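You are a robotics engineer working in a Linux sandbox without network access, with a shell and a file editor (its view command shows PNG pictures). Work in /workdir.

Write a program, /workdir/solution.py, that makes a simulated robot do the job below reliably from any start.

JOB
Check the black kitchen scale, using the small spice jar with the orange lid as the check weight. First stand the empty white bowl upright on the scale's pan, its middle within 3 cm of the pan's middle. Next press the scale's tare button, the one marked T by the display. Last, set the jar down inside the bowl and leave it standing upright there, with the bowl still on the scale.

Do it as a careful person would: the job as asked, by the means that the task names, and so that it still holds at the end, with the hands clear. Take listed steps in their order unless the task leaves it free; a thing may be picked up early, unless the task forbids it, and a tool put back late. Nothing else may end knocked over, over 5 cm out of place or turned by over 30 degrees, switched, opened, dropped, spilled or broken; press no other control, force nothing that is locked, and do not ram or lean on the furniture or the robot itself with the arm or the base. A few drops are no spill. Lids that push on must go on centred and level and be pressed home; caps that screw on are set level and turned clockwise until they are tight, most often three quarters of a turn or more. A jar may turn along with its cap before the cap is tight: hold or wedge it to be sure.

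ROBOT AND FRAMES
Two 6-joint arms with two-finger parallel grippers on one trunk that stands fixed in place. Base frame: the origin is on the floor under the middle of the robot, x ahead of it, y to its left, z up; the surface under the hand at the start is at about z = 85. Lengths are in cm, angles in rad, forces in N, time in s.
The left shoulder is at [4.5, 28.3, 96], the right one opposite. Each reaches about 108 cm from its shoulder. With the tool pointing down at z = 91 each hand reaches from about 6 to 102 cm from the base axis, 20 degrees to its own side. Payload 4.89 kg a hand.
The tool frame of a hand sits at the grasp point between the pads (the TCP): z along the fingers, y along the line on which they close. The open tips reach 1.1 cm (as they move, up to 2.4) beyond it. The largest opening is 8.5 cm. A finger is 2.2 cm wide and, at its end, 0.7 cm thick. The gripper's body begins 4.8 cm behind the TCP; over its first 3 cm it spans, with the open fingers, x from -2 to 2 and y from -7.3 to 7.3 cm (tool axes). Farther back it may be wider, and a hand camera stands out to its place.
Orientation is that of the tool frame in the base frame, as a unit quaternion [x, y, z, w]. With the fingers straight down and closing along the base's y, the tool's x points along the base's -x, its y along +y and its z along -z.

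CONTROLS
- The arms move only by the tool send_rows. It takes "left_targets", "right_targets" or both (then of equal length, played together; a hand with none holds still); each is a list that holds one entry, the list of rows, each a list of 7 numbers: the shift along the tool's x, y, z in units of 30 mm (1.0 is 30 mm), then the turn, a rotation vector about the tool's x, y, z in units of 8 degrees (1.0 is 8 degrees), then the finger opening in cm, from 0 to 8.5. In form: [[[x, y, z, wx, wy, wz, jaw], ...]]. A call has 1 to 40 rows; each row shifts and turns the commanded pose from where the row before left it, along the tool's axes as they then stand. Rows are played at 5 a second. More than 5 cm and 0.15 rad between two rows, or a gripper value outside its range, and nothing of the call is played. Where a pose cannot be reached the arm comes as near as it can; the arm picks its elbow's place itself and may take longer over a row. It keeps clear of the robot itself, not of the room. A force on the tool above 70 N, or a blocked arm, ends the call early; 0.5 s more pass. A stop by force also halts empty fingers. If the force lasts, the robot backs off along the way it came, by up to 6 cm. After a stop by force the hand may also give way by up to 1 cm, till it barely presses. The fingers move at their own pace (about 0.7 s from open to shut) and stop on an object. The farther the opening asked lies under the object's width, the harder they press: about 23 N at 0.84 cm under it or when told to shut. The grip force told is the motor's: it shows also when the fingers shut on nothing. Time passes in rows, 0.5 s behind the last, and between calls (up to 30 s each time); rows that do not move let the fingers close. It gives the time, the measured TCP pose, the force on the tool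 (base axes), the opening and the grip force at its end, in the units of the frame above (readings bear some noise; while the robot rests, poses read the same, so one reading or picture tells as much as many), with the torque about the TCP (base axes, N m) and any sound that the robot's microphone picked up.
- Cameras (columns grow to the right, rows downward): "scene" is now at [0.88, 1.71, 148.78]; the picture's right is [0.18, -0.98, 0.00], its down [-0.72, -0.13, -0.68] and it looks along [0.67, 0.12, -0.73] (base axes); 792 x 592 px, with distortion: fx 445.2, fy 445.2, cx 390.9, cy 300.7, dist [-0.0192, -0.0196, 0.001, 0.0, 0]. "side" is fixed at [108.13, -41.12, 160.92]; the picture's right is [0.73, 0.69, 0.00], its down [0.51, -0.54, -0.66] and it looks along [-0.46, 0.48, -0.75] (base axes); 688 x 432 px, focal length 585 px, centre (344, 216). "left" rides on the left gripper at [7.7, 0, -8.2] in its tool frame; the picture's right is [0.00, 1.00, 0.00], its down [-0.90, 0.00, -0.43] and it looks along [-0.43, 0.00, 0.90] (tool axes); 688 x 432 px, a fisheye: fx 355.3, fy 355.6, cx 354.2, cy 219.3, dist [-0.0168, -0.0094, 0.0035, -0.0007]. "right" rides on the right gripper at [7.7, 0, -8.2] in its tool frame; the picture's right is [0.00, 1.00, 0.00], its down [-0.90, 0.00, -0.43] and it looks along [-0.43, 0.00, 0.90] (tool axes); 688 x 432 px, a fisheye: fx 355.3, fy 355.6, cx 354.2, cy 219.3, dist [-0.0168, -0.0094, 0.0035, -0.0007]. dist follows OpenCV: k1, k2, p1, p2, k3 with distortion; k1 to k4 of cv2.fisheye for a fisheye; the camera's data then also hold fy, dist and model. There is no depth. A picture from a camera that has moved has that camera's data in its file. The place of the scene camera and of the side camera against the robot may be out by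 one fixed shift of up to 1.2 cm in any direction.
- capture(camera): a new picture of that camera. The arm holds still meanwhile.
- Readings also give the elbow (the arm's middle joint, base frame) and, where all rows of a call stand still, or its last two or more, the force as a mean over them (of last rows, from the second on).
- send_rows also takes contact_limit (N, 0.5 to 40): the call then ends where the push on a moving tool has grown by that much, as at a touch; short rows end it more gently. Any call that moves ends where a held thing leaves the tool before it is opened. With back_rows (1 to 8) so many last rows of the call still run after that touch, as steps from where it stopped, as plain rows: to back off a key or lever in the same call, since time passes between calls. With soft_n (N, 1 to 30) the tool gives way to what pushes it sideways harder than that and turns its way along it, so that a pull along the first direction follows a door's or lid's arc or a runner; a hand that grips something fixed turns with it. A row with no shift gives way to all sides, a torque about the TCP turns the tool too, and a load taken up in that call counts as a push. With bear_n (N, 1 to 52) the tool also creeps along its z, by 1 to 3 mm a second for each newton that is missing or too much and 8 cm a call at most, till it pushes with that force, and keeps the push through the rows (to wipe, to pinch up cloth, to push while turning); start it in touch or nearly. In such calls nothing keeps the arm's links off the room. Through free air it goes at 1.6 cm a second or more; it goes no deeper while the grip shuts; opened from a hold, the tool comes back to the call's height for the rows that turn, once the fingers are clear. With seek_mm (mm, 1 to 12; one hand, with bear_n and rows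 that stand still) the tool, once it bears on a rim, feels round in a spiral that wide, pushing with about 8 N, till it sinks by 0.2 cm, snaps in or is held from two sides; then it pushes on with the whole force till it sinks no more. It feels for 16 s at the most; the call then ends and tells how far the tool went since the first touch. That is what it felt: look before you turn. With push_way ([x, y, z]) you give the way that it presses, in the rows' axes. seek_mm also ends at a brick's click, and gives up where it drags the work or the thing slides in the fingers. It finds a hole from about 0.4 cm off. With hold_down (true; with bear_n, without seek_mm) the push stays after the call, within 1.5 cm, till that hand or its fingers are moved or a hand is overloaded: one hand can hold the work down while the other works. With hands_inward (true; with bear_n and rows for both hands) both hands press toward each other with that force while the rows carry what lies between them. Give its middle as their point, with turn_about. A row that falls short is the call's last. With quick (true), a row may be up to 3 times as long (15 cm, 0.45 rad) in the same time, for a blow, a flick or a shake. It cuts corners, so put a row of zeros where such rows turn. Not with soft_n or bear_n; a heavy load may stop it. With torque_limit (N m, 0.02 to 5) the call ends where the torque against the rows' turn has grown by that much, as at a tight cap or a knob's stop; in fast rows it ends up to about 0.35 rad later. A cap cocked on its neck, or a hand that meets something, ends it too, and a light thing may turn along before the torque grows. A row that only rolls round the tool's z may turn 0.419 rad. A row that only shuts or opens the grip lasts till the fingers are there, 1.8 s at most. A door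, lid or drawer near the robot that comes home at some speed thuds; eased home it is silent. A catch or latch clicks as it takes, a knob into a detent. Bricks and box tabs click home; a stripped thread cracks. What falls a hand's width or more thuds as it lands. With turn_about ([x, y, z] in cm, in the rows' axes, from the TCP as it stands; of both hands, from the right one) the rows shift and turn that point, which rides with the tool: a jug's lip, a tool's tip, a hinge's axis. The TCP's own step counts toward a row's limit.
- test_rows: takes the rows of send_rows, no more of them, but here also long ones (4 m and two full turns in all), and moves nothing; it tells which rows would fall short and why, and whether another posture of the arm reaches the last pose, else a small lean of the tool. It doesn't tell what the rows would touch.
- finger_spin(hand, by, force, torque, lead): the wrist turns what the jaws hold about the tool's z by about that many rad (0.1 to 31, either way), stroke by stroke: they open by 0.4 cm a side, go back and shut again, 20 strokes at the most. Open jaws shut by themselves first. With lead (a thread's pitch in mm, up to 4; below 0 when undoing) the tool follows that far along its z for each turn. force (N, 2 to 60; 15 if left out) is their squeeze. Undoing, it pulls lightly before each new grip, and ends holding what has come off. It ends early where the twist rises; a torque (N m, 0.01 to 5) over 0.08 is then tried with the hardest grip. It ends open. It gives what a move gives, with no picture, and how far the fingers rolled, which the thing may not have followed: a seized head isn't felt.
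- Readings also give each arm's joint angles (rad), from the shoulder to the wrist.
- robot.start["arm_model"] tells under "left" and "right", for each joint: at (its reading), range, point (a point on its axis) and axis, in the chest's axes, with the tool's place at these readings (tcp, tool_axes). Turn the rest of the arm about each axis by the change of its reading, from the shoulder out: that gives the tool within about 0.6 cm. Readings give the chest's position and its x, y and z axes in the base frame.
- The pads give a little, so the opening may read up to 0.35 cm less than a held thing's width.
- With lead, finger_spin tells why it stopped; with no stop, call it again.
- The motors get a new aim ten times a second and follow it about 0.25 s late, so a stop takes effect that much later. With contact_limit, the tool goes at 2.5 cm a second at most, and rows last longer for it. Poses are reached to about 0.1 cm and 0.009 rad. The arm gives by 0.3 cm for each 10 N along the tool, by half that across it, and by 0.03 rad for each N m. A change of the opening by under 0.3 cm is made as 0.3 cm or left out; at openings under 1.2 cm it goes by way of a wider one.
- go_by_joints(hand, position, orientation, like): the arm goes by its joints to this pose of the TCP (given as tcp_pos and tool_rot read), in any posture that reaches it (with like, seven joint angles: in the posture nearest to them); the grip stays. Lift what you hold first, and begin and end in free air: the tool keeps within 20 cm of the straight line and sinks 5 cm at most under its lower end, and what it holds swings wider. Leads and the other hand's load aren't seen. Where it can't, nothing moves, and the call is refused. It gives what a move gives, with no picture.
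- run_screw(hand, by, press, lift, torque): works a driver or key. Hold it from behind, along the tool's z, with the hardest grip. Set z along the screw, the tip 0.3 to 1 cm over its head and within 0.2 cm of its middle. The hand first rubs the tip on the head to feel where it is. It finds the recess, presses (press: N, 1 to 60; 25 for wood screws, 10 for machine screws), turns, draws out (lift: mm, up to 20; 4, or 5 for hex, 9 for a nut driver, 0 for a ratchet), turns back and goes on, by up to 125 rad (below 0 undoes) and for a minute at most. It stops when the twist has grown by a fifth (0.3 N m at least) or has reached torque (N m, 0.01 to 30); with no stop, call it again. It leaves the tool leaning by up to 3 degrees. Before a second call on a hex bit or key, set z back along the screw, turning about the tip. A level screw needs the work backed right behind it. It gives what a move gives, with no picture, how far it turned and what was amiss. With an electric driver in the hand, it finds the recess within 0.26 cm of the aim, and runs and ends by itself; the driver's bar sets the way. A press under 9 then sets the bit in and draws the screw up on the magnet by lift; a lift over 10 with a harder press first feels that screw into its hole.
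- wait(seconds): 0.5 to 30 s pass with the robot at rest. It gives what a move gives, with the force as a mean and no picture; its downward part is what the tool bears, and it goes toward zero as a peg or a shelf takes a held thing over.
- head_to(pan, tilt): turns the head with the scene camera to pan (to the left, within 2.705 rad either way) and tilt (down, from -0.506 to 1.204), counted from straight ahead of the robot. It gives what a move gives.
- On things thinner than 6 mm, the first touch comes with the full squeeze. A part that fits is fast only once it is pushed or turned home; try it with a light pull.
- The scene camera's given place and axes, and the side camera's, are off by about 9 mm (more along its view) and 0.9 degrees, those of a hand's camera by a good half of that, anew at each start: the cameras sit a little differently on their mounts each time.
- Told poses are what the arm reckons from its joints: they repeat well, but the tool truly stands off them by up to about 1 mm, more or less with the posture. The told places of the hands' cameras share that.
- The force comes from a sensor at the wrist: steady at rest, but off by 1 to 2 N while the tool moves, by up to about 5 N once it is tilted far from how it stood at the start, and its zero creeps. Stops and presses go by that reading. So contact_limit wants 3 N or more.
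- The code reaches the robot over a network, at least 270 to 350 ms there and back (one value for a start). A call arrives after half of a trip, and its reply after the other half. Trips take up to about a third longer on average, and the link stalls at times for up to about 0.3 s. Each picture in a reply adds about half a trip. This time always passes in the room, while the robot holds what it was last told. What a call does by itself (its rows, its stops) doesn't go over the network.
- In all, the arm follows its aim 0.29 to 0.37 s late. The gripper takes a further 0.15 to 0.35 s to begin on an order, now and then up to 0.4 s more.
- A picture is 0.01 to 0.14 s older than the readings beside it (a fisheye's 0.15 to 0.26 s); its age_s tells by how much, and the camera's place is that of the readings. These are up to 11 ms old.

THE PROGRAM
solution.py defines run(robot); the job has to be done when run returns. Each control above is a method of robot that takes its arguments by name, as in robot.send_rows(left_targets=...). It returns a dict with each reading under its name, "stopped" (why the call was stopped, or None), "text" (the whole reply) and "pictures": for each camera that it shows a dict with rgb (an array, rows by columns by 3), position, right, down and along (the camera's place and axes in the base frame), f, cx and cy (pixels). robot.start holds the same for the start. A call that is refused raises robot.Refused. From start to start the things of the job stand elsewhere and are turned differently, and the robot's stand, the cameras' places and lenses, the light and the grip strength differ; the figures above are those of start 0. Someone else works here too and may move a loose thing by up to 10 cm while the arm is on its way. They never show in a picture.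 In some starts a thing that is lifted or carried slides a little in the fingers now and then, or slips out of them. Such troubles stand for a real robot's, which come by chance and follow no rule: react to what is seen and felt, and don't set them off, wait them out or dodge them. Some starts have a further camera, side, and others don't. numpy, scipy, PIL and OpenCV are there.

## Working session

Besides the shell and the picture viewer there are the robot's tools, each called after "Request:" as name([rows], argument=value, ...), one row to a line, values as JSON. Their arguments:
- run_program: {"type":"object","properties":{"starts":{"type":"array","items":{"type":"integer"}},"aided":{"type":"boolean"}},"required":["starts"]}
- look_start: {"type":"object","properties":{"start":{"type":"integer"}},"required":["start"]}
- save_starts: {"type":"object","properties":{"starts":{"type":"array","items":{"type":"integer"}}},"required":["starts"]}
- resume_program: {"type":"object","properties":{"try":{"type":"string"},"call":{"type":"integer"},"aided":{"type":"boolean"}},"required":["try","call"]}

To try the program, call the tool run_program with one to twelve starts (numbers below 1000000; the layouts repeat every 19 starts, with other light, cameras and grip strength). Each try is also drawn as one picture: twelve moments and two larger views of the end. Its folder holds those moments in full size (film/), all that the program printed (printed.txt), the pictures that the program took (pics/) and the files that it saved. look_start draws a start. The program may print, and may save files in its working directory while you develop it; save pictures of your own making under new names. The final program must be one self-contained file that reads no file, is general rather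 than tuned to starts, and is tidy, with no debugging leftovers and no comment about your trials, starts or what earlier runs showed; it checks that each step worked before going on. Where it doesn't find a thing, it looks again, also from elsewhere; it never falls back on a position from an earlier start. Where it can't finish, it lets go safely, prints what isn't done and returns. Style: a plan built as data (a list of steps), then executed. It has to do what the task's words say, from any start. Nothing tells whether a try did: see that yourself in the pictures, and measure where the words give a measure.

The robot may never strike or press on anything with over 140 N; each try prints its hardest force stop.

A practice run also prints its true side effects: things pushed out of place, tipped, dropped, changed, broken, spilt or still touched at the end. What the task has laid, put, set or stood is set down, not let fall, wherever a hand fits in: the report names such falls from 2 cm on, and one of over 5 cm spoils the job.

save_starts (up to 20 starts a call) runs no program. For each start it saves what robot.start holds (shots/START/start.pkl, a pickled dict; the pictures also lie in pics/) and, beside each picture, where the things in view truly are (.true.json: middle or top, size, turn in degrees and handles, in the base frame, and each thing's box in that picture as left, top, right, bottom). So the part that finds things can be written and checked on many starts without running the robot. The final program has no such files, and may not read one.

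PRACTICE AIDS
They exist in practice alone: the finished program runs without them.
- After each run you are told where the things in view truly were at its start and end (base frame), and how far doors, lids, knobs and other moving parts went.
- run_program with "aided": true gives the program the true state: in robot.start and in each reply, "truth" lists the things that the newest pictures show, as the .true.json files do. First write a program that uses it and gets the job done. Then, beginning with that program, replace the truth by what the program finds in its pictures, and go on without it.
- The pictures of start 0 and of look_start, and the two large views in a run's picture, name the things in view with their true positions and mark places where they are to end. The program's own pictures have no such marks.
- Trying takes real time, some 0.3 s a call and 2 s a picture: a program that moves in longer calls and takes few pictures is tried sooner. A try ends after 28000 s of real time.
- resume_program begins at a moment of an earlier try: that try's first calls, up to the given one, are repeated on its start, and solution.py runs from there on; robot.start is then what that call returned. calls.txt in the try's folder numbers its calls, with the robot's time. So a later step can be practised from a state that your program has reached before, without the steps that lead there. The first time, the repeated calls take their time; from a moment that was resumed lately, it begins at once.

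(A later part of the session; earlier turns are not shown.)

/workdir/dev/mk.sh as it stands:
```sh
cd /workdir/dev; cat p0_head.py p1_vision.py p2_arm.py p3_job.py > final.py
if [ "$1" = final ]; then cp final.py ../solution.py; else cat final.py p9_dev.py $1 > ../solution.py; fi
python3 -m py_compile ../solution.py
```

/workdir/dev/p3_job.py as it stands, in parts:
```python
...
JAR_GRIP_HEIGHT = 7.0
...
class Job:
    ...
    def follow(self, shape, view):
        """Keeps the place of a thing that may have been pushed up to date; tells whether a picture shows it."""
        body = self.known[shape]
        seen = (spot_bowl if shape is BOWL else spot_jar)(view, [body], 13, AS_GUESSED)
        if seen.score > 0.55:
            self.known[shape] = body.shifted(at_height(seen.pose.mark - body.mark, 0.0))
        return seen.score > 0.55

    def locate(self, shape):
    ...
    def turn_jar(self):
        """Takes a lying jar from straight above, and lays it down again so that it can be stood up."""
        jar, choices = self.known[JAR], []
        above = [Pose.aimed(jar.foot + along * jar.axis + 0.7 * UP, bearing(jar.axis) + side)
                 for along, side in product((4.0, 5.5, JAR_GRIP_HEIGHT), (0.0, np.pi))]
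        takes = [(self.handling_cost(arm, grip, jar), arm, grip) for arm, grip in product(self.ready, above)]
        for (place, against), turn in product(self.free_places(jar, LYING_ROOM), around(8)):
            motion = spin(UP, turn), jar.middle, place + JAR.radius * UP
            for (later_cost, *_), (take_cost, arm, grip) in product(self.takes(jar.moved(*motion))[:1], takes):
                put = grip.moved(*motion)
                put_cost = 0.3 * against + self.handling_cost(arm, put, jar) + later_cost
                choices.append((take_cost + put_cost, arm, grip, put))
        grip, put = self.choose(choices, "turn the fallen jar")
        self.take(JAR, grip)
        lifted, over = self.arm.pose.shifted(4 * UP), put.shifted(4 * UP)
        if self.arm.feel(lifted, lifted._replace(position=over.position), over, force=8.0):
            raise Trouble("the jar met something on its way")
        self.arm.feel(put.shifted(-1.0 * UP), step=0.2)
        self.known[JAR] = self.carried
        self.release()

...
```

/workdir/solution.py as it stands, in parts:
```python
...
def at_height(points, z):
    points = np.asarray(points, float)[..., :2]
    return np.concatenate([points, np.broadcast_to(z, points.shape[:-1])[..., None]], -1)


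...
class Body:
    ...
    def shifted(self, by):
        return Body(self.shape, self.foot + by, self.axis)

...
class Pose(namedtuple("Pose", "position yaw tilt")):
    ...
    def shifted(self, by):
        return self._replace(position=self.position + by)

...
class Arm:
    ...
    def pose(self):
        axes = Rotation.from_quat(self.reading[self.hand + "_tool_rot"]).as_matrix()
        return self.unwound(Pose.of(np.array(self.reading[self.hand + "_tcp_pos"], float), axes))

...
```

```bash
cd /workdir/dev; cat p1_vision.py
```

```text
# ---------------------------------------------------------------- seeing

class View:
    """A picture with its camera; mount is the camera's own error (shift, rotation vector)."""

    def __init__(self, picture, mount=np.zeros(6)):
        self.picture = picture
        told = np.column_stack([picture["right"], picture["down"], picture["along"]])
        self.position = np.asarray(picture["position"], float) + told @ mount[:3]
        self.axes = told @ Rotation.from_rotvec(mount[3:]).as_matrix()
        self.focus = np.array([picture["f"], picture.get("fy") or picture["f"]])
        self.centre = np.array([picture["cx"], picture["cy"]])
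        self.size = np.array(picture["rgb"].shape[1::-1])
        self.fisheye = picture.get("model") == "fisheye"
        self.distortion = np.zeros(5) if picture.get("dist") is None else np.array(picture["dist"], float)

    @cached_property
    def colours(self):
        return self.picture["rgb"].astype(np.float32)

    def project(self, points):
        """The pixels of points, and which of them lie within the picture."""
        x, y, z = np.moveaxis((points - self.position) @ self.axes, -1, 0)
        off_axis, k = np.arctan2(np.hypot(x, y), z), self.distortion
        if self.fisheye:
            t = off_axis ** 2
            gain = off_axis * (1 + t * (k[0] + t * (k[1] + t * (k[2] + t * k[3])))) / (np.hypot(x, y) + 1e-9)
            x, y = x * gain, y * gain
        else:
            x, y = x / np.maximum(z, 1e-3), y / np.maximum(z, 1e-3)
            t = np.minimum(x * x + y * y, 4.0)
            gain = 1 + t * (k[0] + t * (k[1] + t * k[4]))
            x, y = (x * gain + 2 * k[2] * x * y + k[3] * (t + 2 * x * x),
                    y * gain + 2 * k[3] * x * y + k[2] * (t + 2 * y * y))
        pixels = np.stack([x, y], -1) * self.focus + self.centre
        return pixels, (off_axis < 1.0) & self.within(pixels)

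    def within(self, pixels):
        return np.all((pixels > 1.5) & (pixels < self.size - 2.5), -1)

    def rays(self, pixels):
        """The lines of sight through pixels."""
        undistort = cv2.fisheye.undistortPoints if self.fisheye else cv2.undistortPoints
        flat = undistort(((pixels - self.centre) / self.focus)[:, None], np.eye(3), self.distortion)
        return unit(at_height(flat[:, 0], 1.0)) @ self.axes.T

    def cut(self, rays, point, normal=UP):
        """Where lines of sight meet the plane through a point."""
        return self.position + rays * ((point - self.position) @ normal / (rays @ normal))[..., None]

    def sample(self, points):
        """The colours at a two-dimensional array of points, and which of them are in view."""
        pixels, inside = self.project(points)
        u, v = np.moveaxis(np.clip(pixels, -10, 5000).astype(np.float32), -1, 0)
        return cv2.remap(self.colours, u, v, cv2.INTER_LINEAR, borderMode=cv2.BORDER_REPLICATE), inside

    def plan_view(self, centre, reach, cell, frame=np.eye(3)):
        """A plane seen square on: its places, their colours and which of them are in view."""
        places = centre + square(reach, cell) @ frame[:, :2].T
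        return (places, *self.sample(places))

    def hue_and_saturation(self, colours):
        """Hue in degrees about red, and saturation, with the picture's colour cast taken out."""
        pixels = self.colours[::4, ::4].reshape(-1, 3)
        light = pixels.mean(1)
        white = np.median(pixels[light >= np.percentile(light, 75)], 0) + 1.0
        hsv = cv2.cvtColor(colours * (white.mean() / white / 255), cv2.COLOR_RGB2HSV)
        return (hsv[..., 0] + 180) % 360 - 180, hsv[..., 1] * (hsv[..., 2] > 0.08)

    @cached_property
    def orange_patches(self):
        """Orange patches, cut out at several strengths of colour."""
        hue, saturation = self.hue_and_saturation(cv2.GaussianBlur(self.colours, (0, 0), 0.8))
        patches = []
        for least in (0.7, 0.55, 0.4, 0.27, 0.16):
            mask = ((hue > 21) & (hue < 46) & (saturation > least)).astype(np.uint8)
            mask = cv2.morphologyEx(mask, cv2.MORPH_OPEN, np.ones((3, 3), np.uint8))
            outlines = cv2.findContours(mask, cv2.RETR_EXTERNAL, cv2.CHAIN_APPROX_SIMPLE)[-2]
            patches += [Patch(self, outline, saturation) for outline in outlines if cv2.contourArea(outline) > 60]
        return patches


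def square(reach, cell):
    steps = np.arange(-int(reach / cell), int(reach / cell) + 1) * cell
    return np.stack(np.meshgrid(steps, steps), -1)


def gradients(colours, inside, blur):
    light = cv2.GaussianBlur(np.log(colours.mean(-1) + 12.0), (0, 0), blur)
    inside = cv2.erode(inside.astype(np.uint8), np.ones((3, 3), np.uint8))
    return [cv2.Sobel(light, cv2.CV_32F, *way, scale=1 / 8) * inside for way in ((1, 0), (0, 1))]


def correlate(image, kernel):
    return cv2.filter2D(image.astype(np.float32), -1, kernel.astype(np.float32), borderType=cv2.BORDER_CONSTANT)


def peak(scores, places, centre, reach):
    scores = np.where(np.linalg.norm(places - centre, axis=-1) <= reach, scores, -1.0)
    best = np.unravel_index(np.argmax(scores), scores.shape)
    return Found(places[best], float(scores[best]))


def best_of(finds):
    return max(finds, key=lambda found: found.score, default=NOTHING)


def softened(misfits):
    """Misfits, in units of their noise, with the weight of the large ones cut down."""
    return np.sign(misfits) * np.sqrt(np.log1p(misfits ** 2))


def trace(view, points, normals, tangents, width, ridge=False):
    """Along each normal: the place of the steepest brightening or of the clearest bright ridge,
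    how marked it is, and whether the whole line is in view."""
    spacing = 0.04
    spare = 8 if ridge else 1
    steps = np.arange(-int(width / spacing) - spare, int(width / spacing) + spare + 1) * spacing
    lines = points[:, None] + normals[:, None] * steps[:, None]
    samples = [view.sample(lines + tangents[:, None] * s) for s in (-0.15, 0.0, 0.15)]
    light = cv2.GaussianBlur(np.mean([colours.mean(-1) for colours, _ in samples], 0), (0, 1), 1.5)
    before, here, after = light[:, :-2 * spare], light[:, spare:-spare], light[:, 2 * spare:]
    response = here - (before + after) / 2 if ridge else (after - before) / (2 * spacing)
    response /= cv2.GaussianBlur(here, (0, 1), 6.0) + 12.0
    best, each = np.argmax(response[:, 1:-1], 1) + 1, np.arange(len(points))
    left, top, right = (response[each, best + step] for step in (-1, 0, 1))
    between = np.clip((right - left) / (2 * np.maximum(2 * top - left - right, 1e-6)), -0.5, 0.5)
    in_view = samples[1][1].all(1)
    strength = np.where(in_view & (top >= np.maximum(left, right)), top, 0.0)
    return lines[each, best + spare] + normals * (between * spacing)[:, None], strength, in_view


# How far a guessed pose may be off: sideways, in height and in tilt.
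AS_GUESSED, ROUGHLY, FREELY = (10.0, 0.15, 0.015), (10.0, 1.0, 0.12), (10.0, 3.0, 0.6)


def adjusted(body, misfit, slack, pivot=None):
    """Shifts a body, and tilts it about a pivot, until it fits."""
    spread, pivot = np.repeat(slack, (2, 1, 2)), body.mark if pivot is None else pivot

    def changed(x):
        x = x * spread
        return body.moved(Rotation.from_rotvec(body.frame[:, :2] @ x[3:]).as_matrix(), pivot, pivot + x[:3])

    fit = least_squares(lambda x: np.append(0.6 * softened(misfit(changed(x))), x), np.zeros(5),
                        x_scale="jac", ftol=1e-3, max_nfev=25)
    return changed(fit.x)


# The scale

def scale_outline():
    """Points on the scale's edge and on its display's, with normals from dark to light."""
    points, normals = [], []
    for normal in np.round(heading(around(4))):
        along = turned(normal, np.pi / 2)
        for half, corner, middle, sign in ((SCALE_HALF, SCALE_CORNER, (0, 0), 1), (DISPLAY_HALF, 0.3, DISPLAY, -1)):
            length = abs(along @ half) - corner
            for s in np.linspace(-length, length, int(length * (3 if sign > 0 else 6))):
                points.append(middle + normal * half + along * s)
                normals.append(sign * normal)
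    return np.array(points), np.array(normals)


OUTLINE, OUTLINE_NORMALS = scale_outline()
ON_DISPLAY = np.all(np.abs(OUTLINE - DISPLAY) < np.add(DISPLAY_HALF, 0.1), axis=1)
OUTLINE_Z = np.where(ON_DISPLAY, PAN_Z, PAN_Z - SCALE_BEVEL)


def search_scale(view, centre, reach):
    """The place and turn where a dark slab with a light display fits the picture best."""
    cell, half = 0.6, 24
    centre = at_height(centre, PAN_Z)
    places, colours, inside = view.plan_view(centre, reach + half * cell, cell)
    dx, dy = gradients(colours, inside, 1.0)
    strength = np.hypot(dx, dy) + 0.06
    finds = []
    for yaw in around(72):
        kernel = np.zeros((2 * half + 1, 2 * half + 1, 2))
        column, row = np.round(turned(OUTLINE, yaw) / cell).astype(int).T + half
        np.add.at(kernel, (row, column), turned(OUTLINE_NORMALS, yaw) / len(OUTLINE))
        scores = correlate(dx / strength, kernel[..., 0]) + correlate(dy / strength, kernel[..., 1])
        place, score = peak(scores, places, centre, reach)
        finds.append(Found(np.append(place[:2], yaw), score))
    return best_of(finds)


def scale_edges(view, scale, width):
    """The outline points that show as clear edges, and the camera's own rays to these edges."""
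    points = at_height(on_scale(scale, OUTLINE), OUTLINE_Z)
    normals = at_height(turned(OUTLINE_NORMALS, scale[2]), 0.0)
    edges, rise, _ = trace(view, points, normals, np.cross(UP, normals), width)
    side_shows = np.sum((view.position - points) * normals, 1) > 1.5
    keep = (rise > 0.8) & (ON_DISPLAY | ~side_shows)
    return keep, (edges[keep] - view.position) @ view.axes


def edge_misfit(view, scale, keep, rays):
    off = view.cut(rays @ view.axes.T, OUTLINE_Z[keep, None] * UP)[:, :2] - on_scale(scale, OUTLINE[keep])
    return np.sum(off * turned(OUTLINE_NORMALS[keep], scale[2]), 1)


def fit_scale(view, scale):
    """Refines the scale's pose on its edges; the score is the share of them that fits."""
    for width in (1.5, 1.2, 0.6):
        keep, rays = scale_edges(view, scale, width)
        if keep.sum() < 25:
            return Found(scale, 0.0)
        fit = least_squares(lambda pose: edge_misfit(view, pose, keep, rays), scale, loss="cauchy", f_scale=width / 4)
        scale = fit.x
    return Found(scale, float(np.sum(np.abs(fit.fun) < 0.3) / len(OUTLINE)))


def spot_scale(view, centre, reach):
    rough = search_scale(view, centre, reach)
    fine = fit_scale(view, rough.pose)
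    return Found(fine.pose, (rough.score + fine.score) / 2)


def fit_mount(pictures, scales):
    """A hand camera's own error, from pictures of the scale taken with the hand turned.
    Gives it with the scale's pose and the middling misfit of the edges."""
    spread = np.array([0.45, 0.45, 0.6, 0.007, 0.007, 0.007])
    x = np.append(scales[-1], np.zeros(6))
    for width in (1.0, 0.5):
        edges = [scale_edges(View(picture, x[3:] * spread), pose, width) for picture, pose in zip(pictures, scales)]

        def misfit(x):
            return np.concatenate([edge_misfit(View(picture, x[3:] * spread), x[:3], *found)
                                   for picture, found in zip(pictures, edges)])

        for noise in (1.0, 0.3, 0.1):
            x = least_squares(lambda x: np.append(softened(misfit(x) / noise), x[3:]), x, ftol=1e-4).x
        scales = [x[:3]] * len(pictures)
    return x[3:] * spread, x[:3], float(np.median(np.abs(misfit(x))))


def display_text_width(view, scale):
    """How wide the display's text is, or None where it cannot be read."""
    cell = 0.05
    across, up = (np.arange(0.2 - half, half - 0.2, cell) for half in DISPLAY_HALF)
    places = on_scale(scale, np.stack(np.meshgrid(across, up), -1) + DISPLAY)
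    colours, inside = view.sample(at_height(places, PAN_Z))
    light = cv2.GaussianBlur(colours.mean(-1), (0, 0), 1.0)
    ground = cv2.morphologyEx(light, cv2.MORPH_CLOSE, np.ones((15, 15), np.uint8))
    ink = (1 - light / (ground + 1.0))[4:-4]
    if not inside.all() or ink.max() < 0.2 or ground.max() > 250 or ground.min() < 0.45 * ground.max():
        return None
    columns = np.flatnonzero(np.sum(ink > 0.45 * ink.max(), 0) >= 3)
    return float((columns[-1] - columns[0]) * cell) if len(columns) else None


# The bowl

def search_bowl(view, guess, reach):
    """The place, in the plane of a guessed lip, where the picture's lines best follow a ring."""
    cell = 0.3 if reach > 15 else 0.2
    places, colours, inside = view.plan_view(guess.mark, reach + LIP_RADIUS + 1, cell, guess.frame)
    dx, dy = gradients(colours, inside, 0.7)
    xx, yy, xy = (cv2.GaussianBlur(v, (0, 0), 0.7) for v in (dx * dx, dy * dy, dx * dy))
    strength = xx + yy + 0.012 ** 2
    offsets = square(LIP_RADIUS + 1, cell)
    ring = np.exp(-0.5 * ((np.linalg.norm(offsets, axis=-1) - LIP_RADIUS) / (0.7 * cell)) ** 2)
    ring /= ring.sum()
    twice = 2 * np.arctan2(offsets[..., 1], offsets[..., 0])
    scores = correlate((xx - yy) / strength, ring * np.cos(twice)) + correlate(2 * xy / strength, ring * np.sin(twice))
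    place, score = peak(scores, places, guess.mark, reach)
    return Found(Body.marked(BOWL, place, guess.axis), score)


def lip_sights(view, bowl, width):
    """The rays to the bright lip near where it is expected, how squarely each is seen, and how many were sought."""
    outward = heading(around(90)) @ bowl.frame[:, :2].T
    points, tangents = bowl.mark + LIP_RADIUS * outward, np.cross(bowl.axis, outward)
    sights = unit(points - view.position)
    normals = unit(np.cross(tangents, sights))
    lip, strength, sought = trace(view, points, normals, tangents, width, ridge=True)
    outer_wall_shows = np.sum((outward - np.tan(BOWL_WALL_LEAN) * bowl.axis) * sights, 1) < -0.1
    sought &= ~outer_wall_shows
    keep = sought & (strength > 0.012)
    return lip[keep] - view.position, np.abs(np.sum(normals * outward, 1))[keep], sought.sum()


def fit_bowl(views, bowl, slack, pivot=None):
    """Refines a bowl's pose on its lip; the score is the share of it that fits in the worst view."""
    for width in (0.9, 0.6, 0.4):
        sights = [lip_sights(view, bowl, width) for view in views]

        def misfits(body):
            return [(np.linalg.norm(view.cut(rays, body.mark, body.axis) - body.mark, axis=1) - LIP_RADIUS) * squarely
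                    for view, (rays, squarely, _) in zip(views, sights)]

        bowl = adjusted(bowl, lambda body: np.concatenate(misfits(body)) / (width / 3), slack, pivot)
    return Found(bowl, min(float(np.sum(np.abs(off) < 0.15) / max(sought, 45))
                           for off, (_, _, sought) in zip(misfits(bowl), sights)))


def rated_bowl(view, guess, slack, pivot=None):
    bowl, share = fit_bowl([view], guess, slack, pivot)
    return Found(bowl, (share + search_bowl(view, bowl, 0.3).score) / 2)


def spot_bowl(view, guesses, reach, slack):
    rough = sorted((search_bowl(view, guess, reach) for guess in guesses), key=lambda found: -found.score)
    return best_of(rated_bowl(view, found.pose, slack) for found in rough[:3])


def held_bowl(view, bowl, place, axes):
    """A bowl whose wall is pinched at a place: as it was, unless a slid or tipped one fits clearly better."""
    angles = (0, -0.15, 0.15, -0.3, 0.3)
    guesses = [bowl.moved(spin(axes[:, 1], roll) @ spin(axes[:, 0], droop), place, place + slide * axes[:, 2])
               for roll in angles for droop in angles for slide in (0.0, 1.2)]
    guesses.sort(key=lambda guess: -search_bowl(view, guess, 0.3).score)
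    same = rated_bowl(view, bowl, (0.15, 0.3, 0.03), place)
    other = best_of(rated_bowl(view, guess, (0.15, 0.5, 0.06), place) for guess in guesses[:4])
    return other if other.score > max(0.55, same.score + 0.08) else Found(bowl, same.score)


# The jar

class Patch:
    """A patch in a picture, told by how far it extends in each direction across the line of sight."""
    DIRECTIONS = heading(around(32))

    def __init__(self, view, outline, saturation):
        hull = cv2.convexHull(outline)
        left, top, width, height = cv2.boundingRect(outline)
        vivid = min(1.0, 0.55 + 0.65 * np.percentile(saturation[top:top + height, left:left + width], 75))
        pixels = hull[:, 0].astype(float)
        rays = view.rays(pixels)
        self.view, self.quality = view, vivid * cv2.contourArea(outline) / cv2.contourArea(hull)
        self.sight = view.rays((pixels.min(0) + pixels.max(0))[None] / 2)[0]
        self.frame = tipping(self.sight)
        extents = self.extents(rays)
        self.whole = view.within(pixels[extents.argmax(0)])
        self.extent = extents.max(0) + 0.5 / view.focus[0]

    def extents(self, rays):
        local = rays @ self.frame
        return local[:, :2] / np.maximum(local[:, 2:], 1e-3) @ self.DIRECTIONS.T

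    def misfit(self, jar):
        """By how much the patch is larger than this jar's lid would look, in units of the noise."""
        rays = jar.mark + LID_SURFACE @ jar.frame.T - self.view.position
        noise = 0.07 / np.linalg.norm(jar.mark - self.view.position) + 0.4 / self.view.focus[0]
        return (self.extent - self.extents(rays).max(0))[self.whole] / noise

    def score(self, jar):
        return self.quality * float(np.sum(np.exp(-(self.misfit(jar) / 2) ** 2)) / max(self.whole.sum(), 12))


LID_SURFACE = revolved(LID_PROFILE)


def lid_patches(view, jar, reach):
    """The patches that might be the lid of a jar shifted sideways by up to reach, each with that jar."""
    pairs = []
    for patch in view.orange_patches:
        if patch.sight[2] < -0.1 and patch.whole.sum() >= 8:
            shift = view.cut(patch.sight, jar.mark) - jar.mark
            width = np.mean(patch.extent) * np.linalg.norm(jar.mark + shift - view.position)
            if np.linalg.norm(shift) <= reach and 1.0 < width < 3.2:
                pairs.append((patch, jar.shifted(shift)))
    return pairs


def fit_jar(views, jar, slack):
    """Refines a jar's pose on the outlines of its lid; the score is that of the worst view."""
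    for _ in range(2):
        choices = [lid_patches(view, jar, 5.0) for view in views]
        if not all(choices):
            return NOTHING
        patches = [max(pairs, key=lambda pair: pair[0].score(pair[1]))[0] for pairs in choices]
        for softness in (8.0, 1.0):
            jar = adjusted(jar, lambda body: np.concatenate([p.misfit(body) for p in patches]) / softness, slack)
    return Found(jar, min(patch.score(jar) for patch in patches))


def best_lid(pairs, slack):
    pairs = sorted(pairs, key=lambda pair: np.mean(np.abs(pair[0].misfit(pair[1]))) / pair[0].quality)
    fits = [(patch, adjusted(jar, patch.misfit, slack)) for patch, jar in pairs[:8]]
    return best_of(Found(jar, patch.score(jar)) for patch, jar in fits)


def spot_jar(view, guesses, reach, slack):
    return best_lid([pair for guess in guesses for pair in lid_patches(view, guess, reach)], slack)


def held_jar(view, jar):
    """A jar between the fingers, which may have slid along its axis."""
    guesses = [jar.shifted(-slide * jar.axis) for slide in range(6)]
    pairs = [(patch, guess) for guess in guesses for patch, _ in lid_patches(view, guess, 3.0)]
    return best_lid(pairs, (0.05, 1.0, 0.01))


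def glass_detail(view, jar):
    """How much of lines and print a picture shows where a jar's glass would be."""
    across = unit(np.cross(jar.axis, jar.middle - view.position))
    places = np.arange(1.0, 8.0, 0.1)[:, None, None] * jar.axis + np.arange(-2.4, 2.4, 0.1)[:, None] * across
    dx, dy = gradients(*view.sample(jar.foot + places), 0.7)
    return np.mean(np.minimum(np.hypot(dx, dy), 0.04))


# The fruit

def spot_fruit(view, centre, reach):
    """A red fruit on the top: nothing to handle, only to keep clear of."""
    cell, centre = 0.4, at_height(centre, TOP_Z + FRUIT.mark)
    places, colours, inside = view.plan_view(centre, reach + 8, cell)
    hue, saturation = view.hue_and_saturation(colours)
    red = inside * (saturation > 0.4) * np.where(np.abs(hue) < 21, 1.0, 0.5 * (np.abs(hue) < 60))
    out = np.linalg.norm(square(2 * FRUIT.radius, cell), axis=-1) / FRUIT.radius
    spot, surround = out < 0.95, (out > 1.45) & (out < 2.0)
    place, score = peak(correlate(red, spot / spot.sum() - surround / surround.sum()), places, centre, reach)
    return Found(Body.marked(FRUIT, place), score)
```

```bash
cd /workdir/dev; mkdir -p v4; cp p*.py v4/
python3 - <<'E'
s=open('p3_job.py').read()
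old='''        if seen.score > 0.55:
            self.known[shape] = body.shifted(at_height(seen.pose.mark - body.mark, 0.0))
        return seen.score > 0.55
'''
new='''        shown = seen.score > (0.55 if body.tilt < 1.2 else 0.42)
        if shown:
            self.known[shape] = body.shifted(at_height(seen.pose.mark - body.mark, 0.0))
        return shown
'''
assert old in s; s=s.replace(old,new)
old='product((4.0, 5.5, JAR_GRIP_HEIGHT), (0.0, np.pi))]'
new='product((2.5, 4.0, 5.5, JAR_GRIP_HEIGHT), (0.0, np.pi))]'
assert old in s; s=s.replace(old,new)
open('p3_job.py','w').write(s)
E
sh mk.sh; tail -80 ../solution.py | head -90
```

```text
            print(f"{step.name}: {trouble}")
            job.let_go()
    if job.arm and job.scale_found():
        with suppress(Trouble, robot.Refused):
            job.withdraw()
    print("Not done: " + "; ".join(step.name for step in PLAN if not step.done(job)) + ".")

# ---- practice-only tracing
_run = run
import builtins, pickle, traceback
_LOG = []; _REC = []; _CAPS = []
def print(*a):
    line = ' '.join(str(x) for x in a); _LOG.append(line)
    if not line.startswith('  '): builtins.print(line[:200])
_T = {}
class _Proxy:
    def __init__(s, robot):
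        s._r = robot; s.start = robot.start; s.Refused = robot.Refused; s.n = 0; s._truth(robot.start)
    def _truth(s, r):
        for o in r.get('truth') or []:
            if 'centre' in o: _T[o['name']] = o
    def __getattr__(s, name):
        f = getattr(s._r, name)
        def call(**kw):
            r = f(**kw); s.n += 1; s._truth(r)
            if name == 'send_rows':
                h = 'left' if 'left_targets' in kw else 'right'
                heard = [l for l in r['text'].split('\n') if l.startswith('heard')]
                print('  #%d t%.1f %s n%d cl%s' % (s.n, r['time_s'], h[0], len(kw[h + '_targets'][0]), kw.get('contact_limit', '')), r[h + '_tcp_pos'], 'F', r[h + '_force'], 'op', r[h + '_opening'], r[h + '_grasp_force'], heard or '', (r['stopped'] or '')[:70])
            elif name == 'capture':
                J = _J[0] if _J else None
                _CAPS.append(r['pictures'][kw['camera']])
                _REC.append(dict(kind='cap', n=s.n, cam=kw['camera'], truth=dict(_T), scale=J and J.scale, known=J and {k.name: (b.foot, b.axis) for k, b in J.known.items()}, held=J and J.held and J.held.shape.name,
                                 mount=J and {a.hand: a.mount for a in J.arms}, pose=J and {a.hand: tuple(a.pose) for a in J.arms}, jaw=J and {a.hand: a.opening for a in J.arms}))
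                print('  #%d cap' % s.n, kw['camera'], *['%s%s/%d' % (k[0], _T[k]['centre'], _T[k]['tilt']) for k in ('cereal bowl', 'spice jar') if any(o['name'] == k for o in r.get('truth') or [])])
            return r
        return call
_N = {'bowl': 'cereal bowl', 'jar': 'spice jar'}
def _show(f):
    if f.pose is None: return 'nothing'
    if not isinstance(f.pose, Body): return '%s score %.2f' % (np.round(f.pose, 2), f.score)
    b = f.pose; t = _T.get(_N[b.shape.name])
    return 'mid %s tilt %.0f score %.2f' % (np.round(b.middle, 1), np.degrees(b.tilt), f.score) + (' err %.2f' % np.linalg.norm(b.foot + b.axis * (5.0 if b.shape is JAR else 3.4) - t['centre']) if t else '')
def _wrap(name, show, when=lambda *a: True):
    f = globals()[name]
    def g(*a, **k):
        r = f(*a, **k)
        if when(*a): print('    ' + name, show(r))
        return r
    globals()[name] = g
_wrap('fit_mount', lambda r: [np.round(x, 3) for x in r]); _wrap('display_text_width', str)
for _n in ('spot_scale', 'spot_bowl', 'spot_jar', 'held_bowl', 'held_jar'): _wrap(_n, _show)
for _n in ('fit_bowl', 'fit_jar'): _wrap(_n, _show, lambda views, *a: len(views) > 1)
_ch = Job.choose
def _c(self, choices, what, **k):
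    r = _ch(self, choices, what, **k)
    if not what.startswith('look'):
        print('    plan', what, self.arm.hand, *[np.round(np.hstack(x), 2) if isinstance(x, tuple) else np.round(x, 2) for x in r], 'costs', [round(float(min([c[0] for c in choices if c[1] is a] + [999])), 1) for a in self.arms])
    return r
Job.choose = _c
_hold = Job.check_hold
def _h(self):
    before = self.held; r = _hold(self)
    if self.held is not before: print('slid: %s by %s, tilt now %.0f' % (before.shape.name, np.round(self.held.foot - before.foot, 1), np.degrees(self.carried.tilt)))
    return r
Job.check_hold = _h
_J = []
_ji = Job.__init__
def _j(self, robot):
    _ji(self, robot); _J.append(self)
Job.__init__ = _j
def run(robot):
    np.set_printoptions(suppress=True, linewidth=200, legacy='1.25')
    del _LOG[:], _REC[:], _CAPS[:], _J[:]; _T.clear()
    try:
        _run(_Proxy(robot))
    except Exception:
        _LOG.append(traceback.format_exc()); raise
    finally:
        open('trace.txt', 'w').write('\n'.join(_LOG) + '\n'); pickle.dump(_REC, open('rec.pkl', 'wb'))
```

Request:
run_program(starts=[200,201])

```text
start 200: the program ran to its end; ended at 207 s after 94 calls; force stops 0; side effects: none; picture: runs/024_start200/film.png
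truly, at the start (base frame, cm): cereal bowl middle [78.4, -17.9, 88.4], turned 140.0 degrees; kitchen scale pan top [69.7, 1.9, 86.8], turned -45.0 degrees; kitchen scale tare button middle [66.3, -9.4, 86.9], slid to -0.0 (shut 0.0, open 0.2); spice jar middle [58.1, 8.7, 90.0], turned 175.0 degrees; cereal bowl top [78.4, -17.9, 85.8], turned 140.0 degrees; lid middle [58.1, 8.7, 94.4], turned 175.0 degrees; apple middle [61.4, 21.8, 88.3], turned -135.0 degrees; kitchen scale middle [68.4, 0.6, 85.9], turned -45.0 degrees
truly, at the end (base frame, cm): cereal bowl middle [69.8, 2.3, 90.2], turned 139.0 degrees; kitchen scale pan top [69.7, 1.9, 86.8], turned -45.0 degrees; kitchen scale tare button middle [66.3, -9.4, 86.9], slid to -0.0 (shut 0.0, open 0.2); spice jar middle [69.8, 2.2, 92.6], turned 175.0 degrees; cereal bowl top [69.8, 2.3, 87.6], turned 139.0 degrees; apple middle [61.4, 21.8, 88.3], turned -135.0 degrees; lid middle [69.8, 2.2, 97.0], turned 175.0 degrees
truly, parts that move: kitchen scale tare button slides from 0 (shut) to 2 (open) mm: -0 at the start, -0 to 1.7 on the way, -0 at the end; top drawer slides from 0 (shut) to 475 (open) mm: 0 at the start, 0 to 0 on the way, 0 at the end; second drawer slides from 0 (shut) to 475 (open) mm: 0 at the start, 0 to 0 on the way, 0 at the end
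stand the bowl on the pan: the bowl slipped out of the fingers
Done.

start 201: the program ran to its end; ended at 190 s after 84 calls; force stops 0; side effects: none; picture: runs/024_start201/film.png
truly, at the start (base frame, cm): cereal bowl middle [79.2, -19.8, 88.4], turned -135.0 degrees; kitchen scale pan top [73.4, -0.1, 86.8], turned -45.0 degrees; kitchen scale tare button middle [69.9, -11.4, 86.9], slid to -0.0 (shut 0.0, open 0.2); spice jar middle [62.3, 8.7, 90.0], turned 166.0 degrees; cereal bowl top [79.2, -19.8, 85.8], turned -135.0 degrees; lid middle [62.3, 8.7, 94.4], turned 166.0 degrees; apple middle [65.0, 19.8, 88.3], turned -135.0 degrees; kitchen scale middle [72.1, -1.4, 85.9], turned -45.0 degrees
truly, at the end (base frame, cm): cereal bowl middle [73.3, 0.3, 90.2], turned -134.0 degrees; kitchen scale pan top [73.4, -0.1, 86.8], turned -45.0 degrees; kitchen scale tare button middle [69.9, -11.4, 86.9], slid to -0.0 (shut 0.0, open 0.2); spice jar middle [73.4, 0.1, 92.6], turned 165.0 degrees; cereal bowl top [73.3, 0.3, 87.6], turned -134.0 degrees; apple middle [65.0, 19.8, 88.3], turned -135.0 degrees
truly, parts that move: kitchen scale tare button slides from 0 (shut) to 2 (open) mm: -0 at the start, -0 to 0.9 on the way, -0 at the end; top drawer slides from 0 (shut) to 475 (open) mm: 0 at the start, 0 to 0 on the way, 0 at the end; second drawer slides from 0 (shut) to 475 (open) mm: 0 at the start, 0 to 0 on the way, 0 at the end
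Done.
```

```bash
cd /workdir/runs; grep -n -B8 -A10 "plan press" 024_start201/trace.txt | cut -c1-190 | tail -42; echo ======; grep -n -B8 -A8 "slipped" 024_start200/trace.txt | cut -c1-190
```

```text
70-  #38 t92.6 r n3 cl [73.25, -7.11, 92.89] F [0.1, 0.4, -0.4] op 4.56 0.1  
71-  #39 t94.8 r n6 cl [73.22, -9.32, 99.51] F [0.6, 0.6, -1.4] op 4.56 0.2  
72-  #40 t98.6 r n13 cl [72.32, -1.13, 110.81] F [0.2, 0.2, -0.6] op 8.53 0.0  
73-  #41 cap right
74-    spot_bowl mid [73.1  0.  90.3] tilt 1 score 0.96
75-  #42 t102.4 r n10 cl [71.84, 0.37, 111.06] F [0.9, -0.4, -0.7] op 8.53 0.0  
76-  #43 cap right
77-    fit_bowl mid [73.2  0.1 90.3] tilt 1 score 1.00
78:    plan press the tare button right [ 69.83 -11.51  89.4    1.27   0.     0.     0.  ] costs [4.6, 4.1]
79-  #44 t106.6 r n11 cl [67.48, -8.63, 104.14] F [0.1, 0.8, -0.1] op 8.53 0.0  
80-  #45 cap right
81-    display_text_width 4.9
82:    plan press the tare button right [ 69.79 -11.48  89.4    1.28   0.     0.     0.  ] costs [4.6, 4.1]
83-  #46 t110.0 r n3 cl [67.46, -8.61, 104.12] F [0.0, 0.7, -0.4] op 0.0 22.2  
84-  #47 t111.6 r n3 cl [69.79, -11.46, 97.37] F [0.1, 1.3, -0.3] op 0.0 22.3  
85-  #48 cap right
86-  #49 t116.0 r n14 cl5.0 [69.75, -11.45, 90.38] F [0.2, 0.6, -0.2] op 0.0 23.0  
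87-  #50 t119.5 r n20 cl12.0 [69.79, -11.43, 89.35] F [0.3, -0.2, 2.1] op 0.0 17.9 ['heard: click'] stopped in row 13 (right hand): the force on the tool changed by as mu
88-  #51 t121.9 r n7 cl [69.71, -11.54, 98.24] F [0.7, 0.6, -1.3] op 0.0 23.2  
89-  #52 t123.9 r n4 cl [67.34, -8.63, 104.11] F [0.4, 0.6, -0.7] op 8.47 0.1  
90-  #53 cap right
91-    display_text_width 2.85
92-  #54 t127.1 r n7 cl [60.45, 10.04, 107.74] F [0.1, 0.0, -1.6] op 8.47 0.0  
======
47-  #22 cap right
48-    spot_bowl mid [ 78.5 -18.1  88.4] tilt 1 score 0.81
49-  #23 t55.8 r n10 cl4.0 [78.48, -26.4, 95.45] F [0.4, -1.7, 0.6] op 4.52 0.1  
50-  #24 cap right
51-    spot_bowl mid [ 78.5 -18.1  88.4] tilt 1 score 0.82
52-  #25 t59.4 r n10 cl4.0 [78.38, -25.13, 91.01] F [0.0, -2.0, 0.1] op 4.52 0.1  
53-  #26 t61.8 r n3 cl [78.36, -25.14, 91.0] F [0.4, -1.7, 0.4] op 1.01 41.0  
54-  #27 t64.2 r n9 cl8.0 [78.37, -25.16, 95.18] F [-0.1, -2.0, 0.2] op 0.0 33.4  stopped in row 9 (right hand): the held thing left the tool; the comma
55:stand the bowl on the pan: the bowl slipped out of the fingers
56-  #28 t66.4 r n6 cl [78.4, -27.34, 101.83] F [0.4, -2.3, 0.7] op 0.0 32.7  
57-  #29 t69.4 r n9 cl [77.11, -19.04, 113.25] F [-0.1, -0.9, 0.8] op 8.51 0.1  
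58-  #30 cap right
59-    spot_bowl mid [ 78.4 -17.2  88.4] tilt 1 score 0.95
60-  #31 t73.2 r n10 cl [77.06, -16.6, 109.08] F [0.3, 0.2, 0.6] op 8.51 0.1  
61-  #32 cap right
62-    fit_bowl mid [ 78.4 -17.2  88.4] tilt 1 score 0.89
63-    plan carry the bowl right [ 78.37 -24.18  91.1    0.     0.32   0.     0.  ] [69.87  1.77 86.8 ] 0.0 costs [0.7, 0.0]
```

View /workdir/runs/024_start201/film.png

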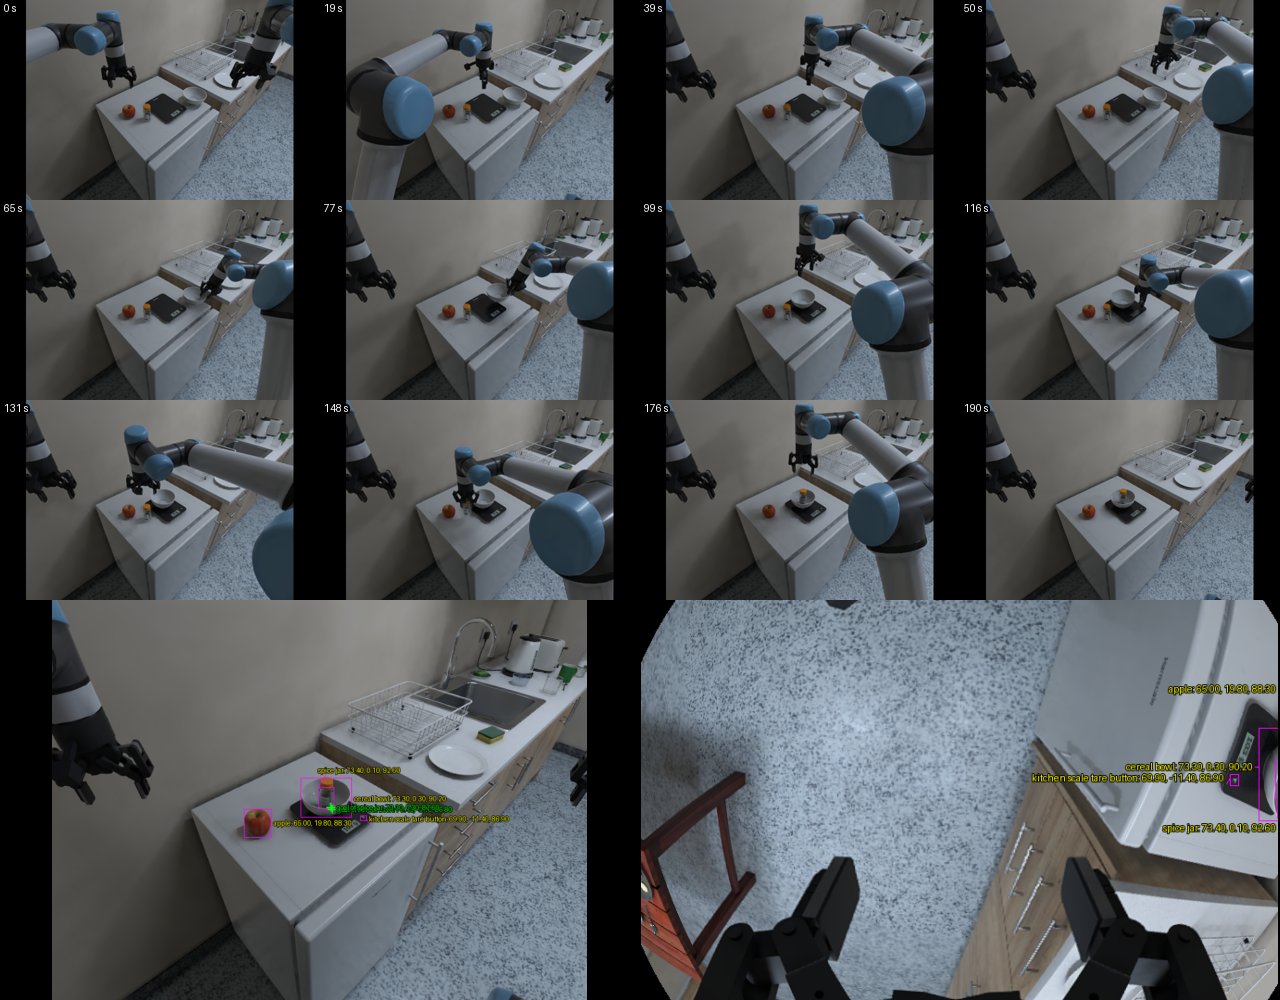

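```bash
cd /workdir/runs/024_start201; ls pics | grep -v json | tr '\n' ' '; echo; sed -n 1,3p calls.txt; grep -n -E "^(45|53|44|52|54)\b" calls.txt | cut -c1-160
```

```text
000_left.png 000_right.png 000_scene.png 000_side.png 001_left.png 002_right.png 006_left.png 009_left.png 011_left.png 014_left.png 018_right.png 021_right.png 024_right.png 027_right.png 029_right.png 032_right.png 034_right.png 039_right.png 043_right.png 046_right.png 055_right.png 057_right.png 060_right.png 063_right.png 070_right.png 072_right.png 075_right.png 077_right.png 080_right.png 082_right.png 086_right.png 088_right.png 090_right.png 099_right.png 102_right.png 104_right.png 106_right.png 
1 0.2 s capture
2 0.9 s capture
3 10.6 s send_rows
44:44 106.6 s send_rows
45:45 107.0 s capture
52:52 123.9 s send_rows
53:53 124.3 s capture
54:54 127.1 s send_rows
```

```bash
cd /workdir/runs/024_start201; python3 - <<'E'
from PIL import Image
ims=[Image.open('pics/%s_right.png'%n).crop((170,60,540,330)) for n in ('060','070')]
W=Image.new('RGB',(740,270))
for i,m in enumerate(ims): W.paste(m,(370*i,0))
W.save('/workdir/dev/tare201.png')
E
grep -c cap trace.txt; grep -n "cap" trace.txt | awk '{print NR, $2}' | tr '\n' ';'
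```

```text
33
1 #1;2 #2;3 #5;4 #7;5 #9;6 #11;7 #14;8 #16;9 #18;10 #20;11 #22;12 #24;13 #26;14 #30;15 #32;16 #34;17 #41;18 #43;19 #45;20 #48;21 #53;22 #55;23 #57;24 #59;25 #61;26 #63;27 #66;28 #68;29 #70;30 #77;31 #79;32 #81;33 #83;
```

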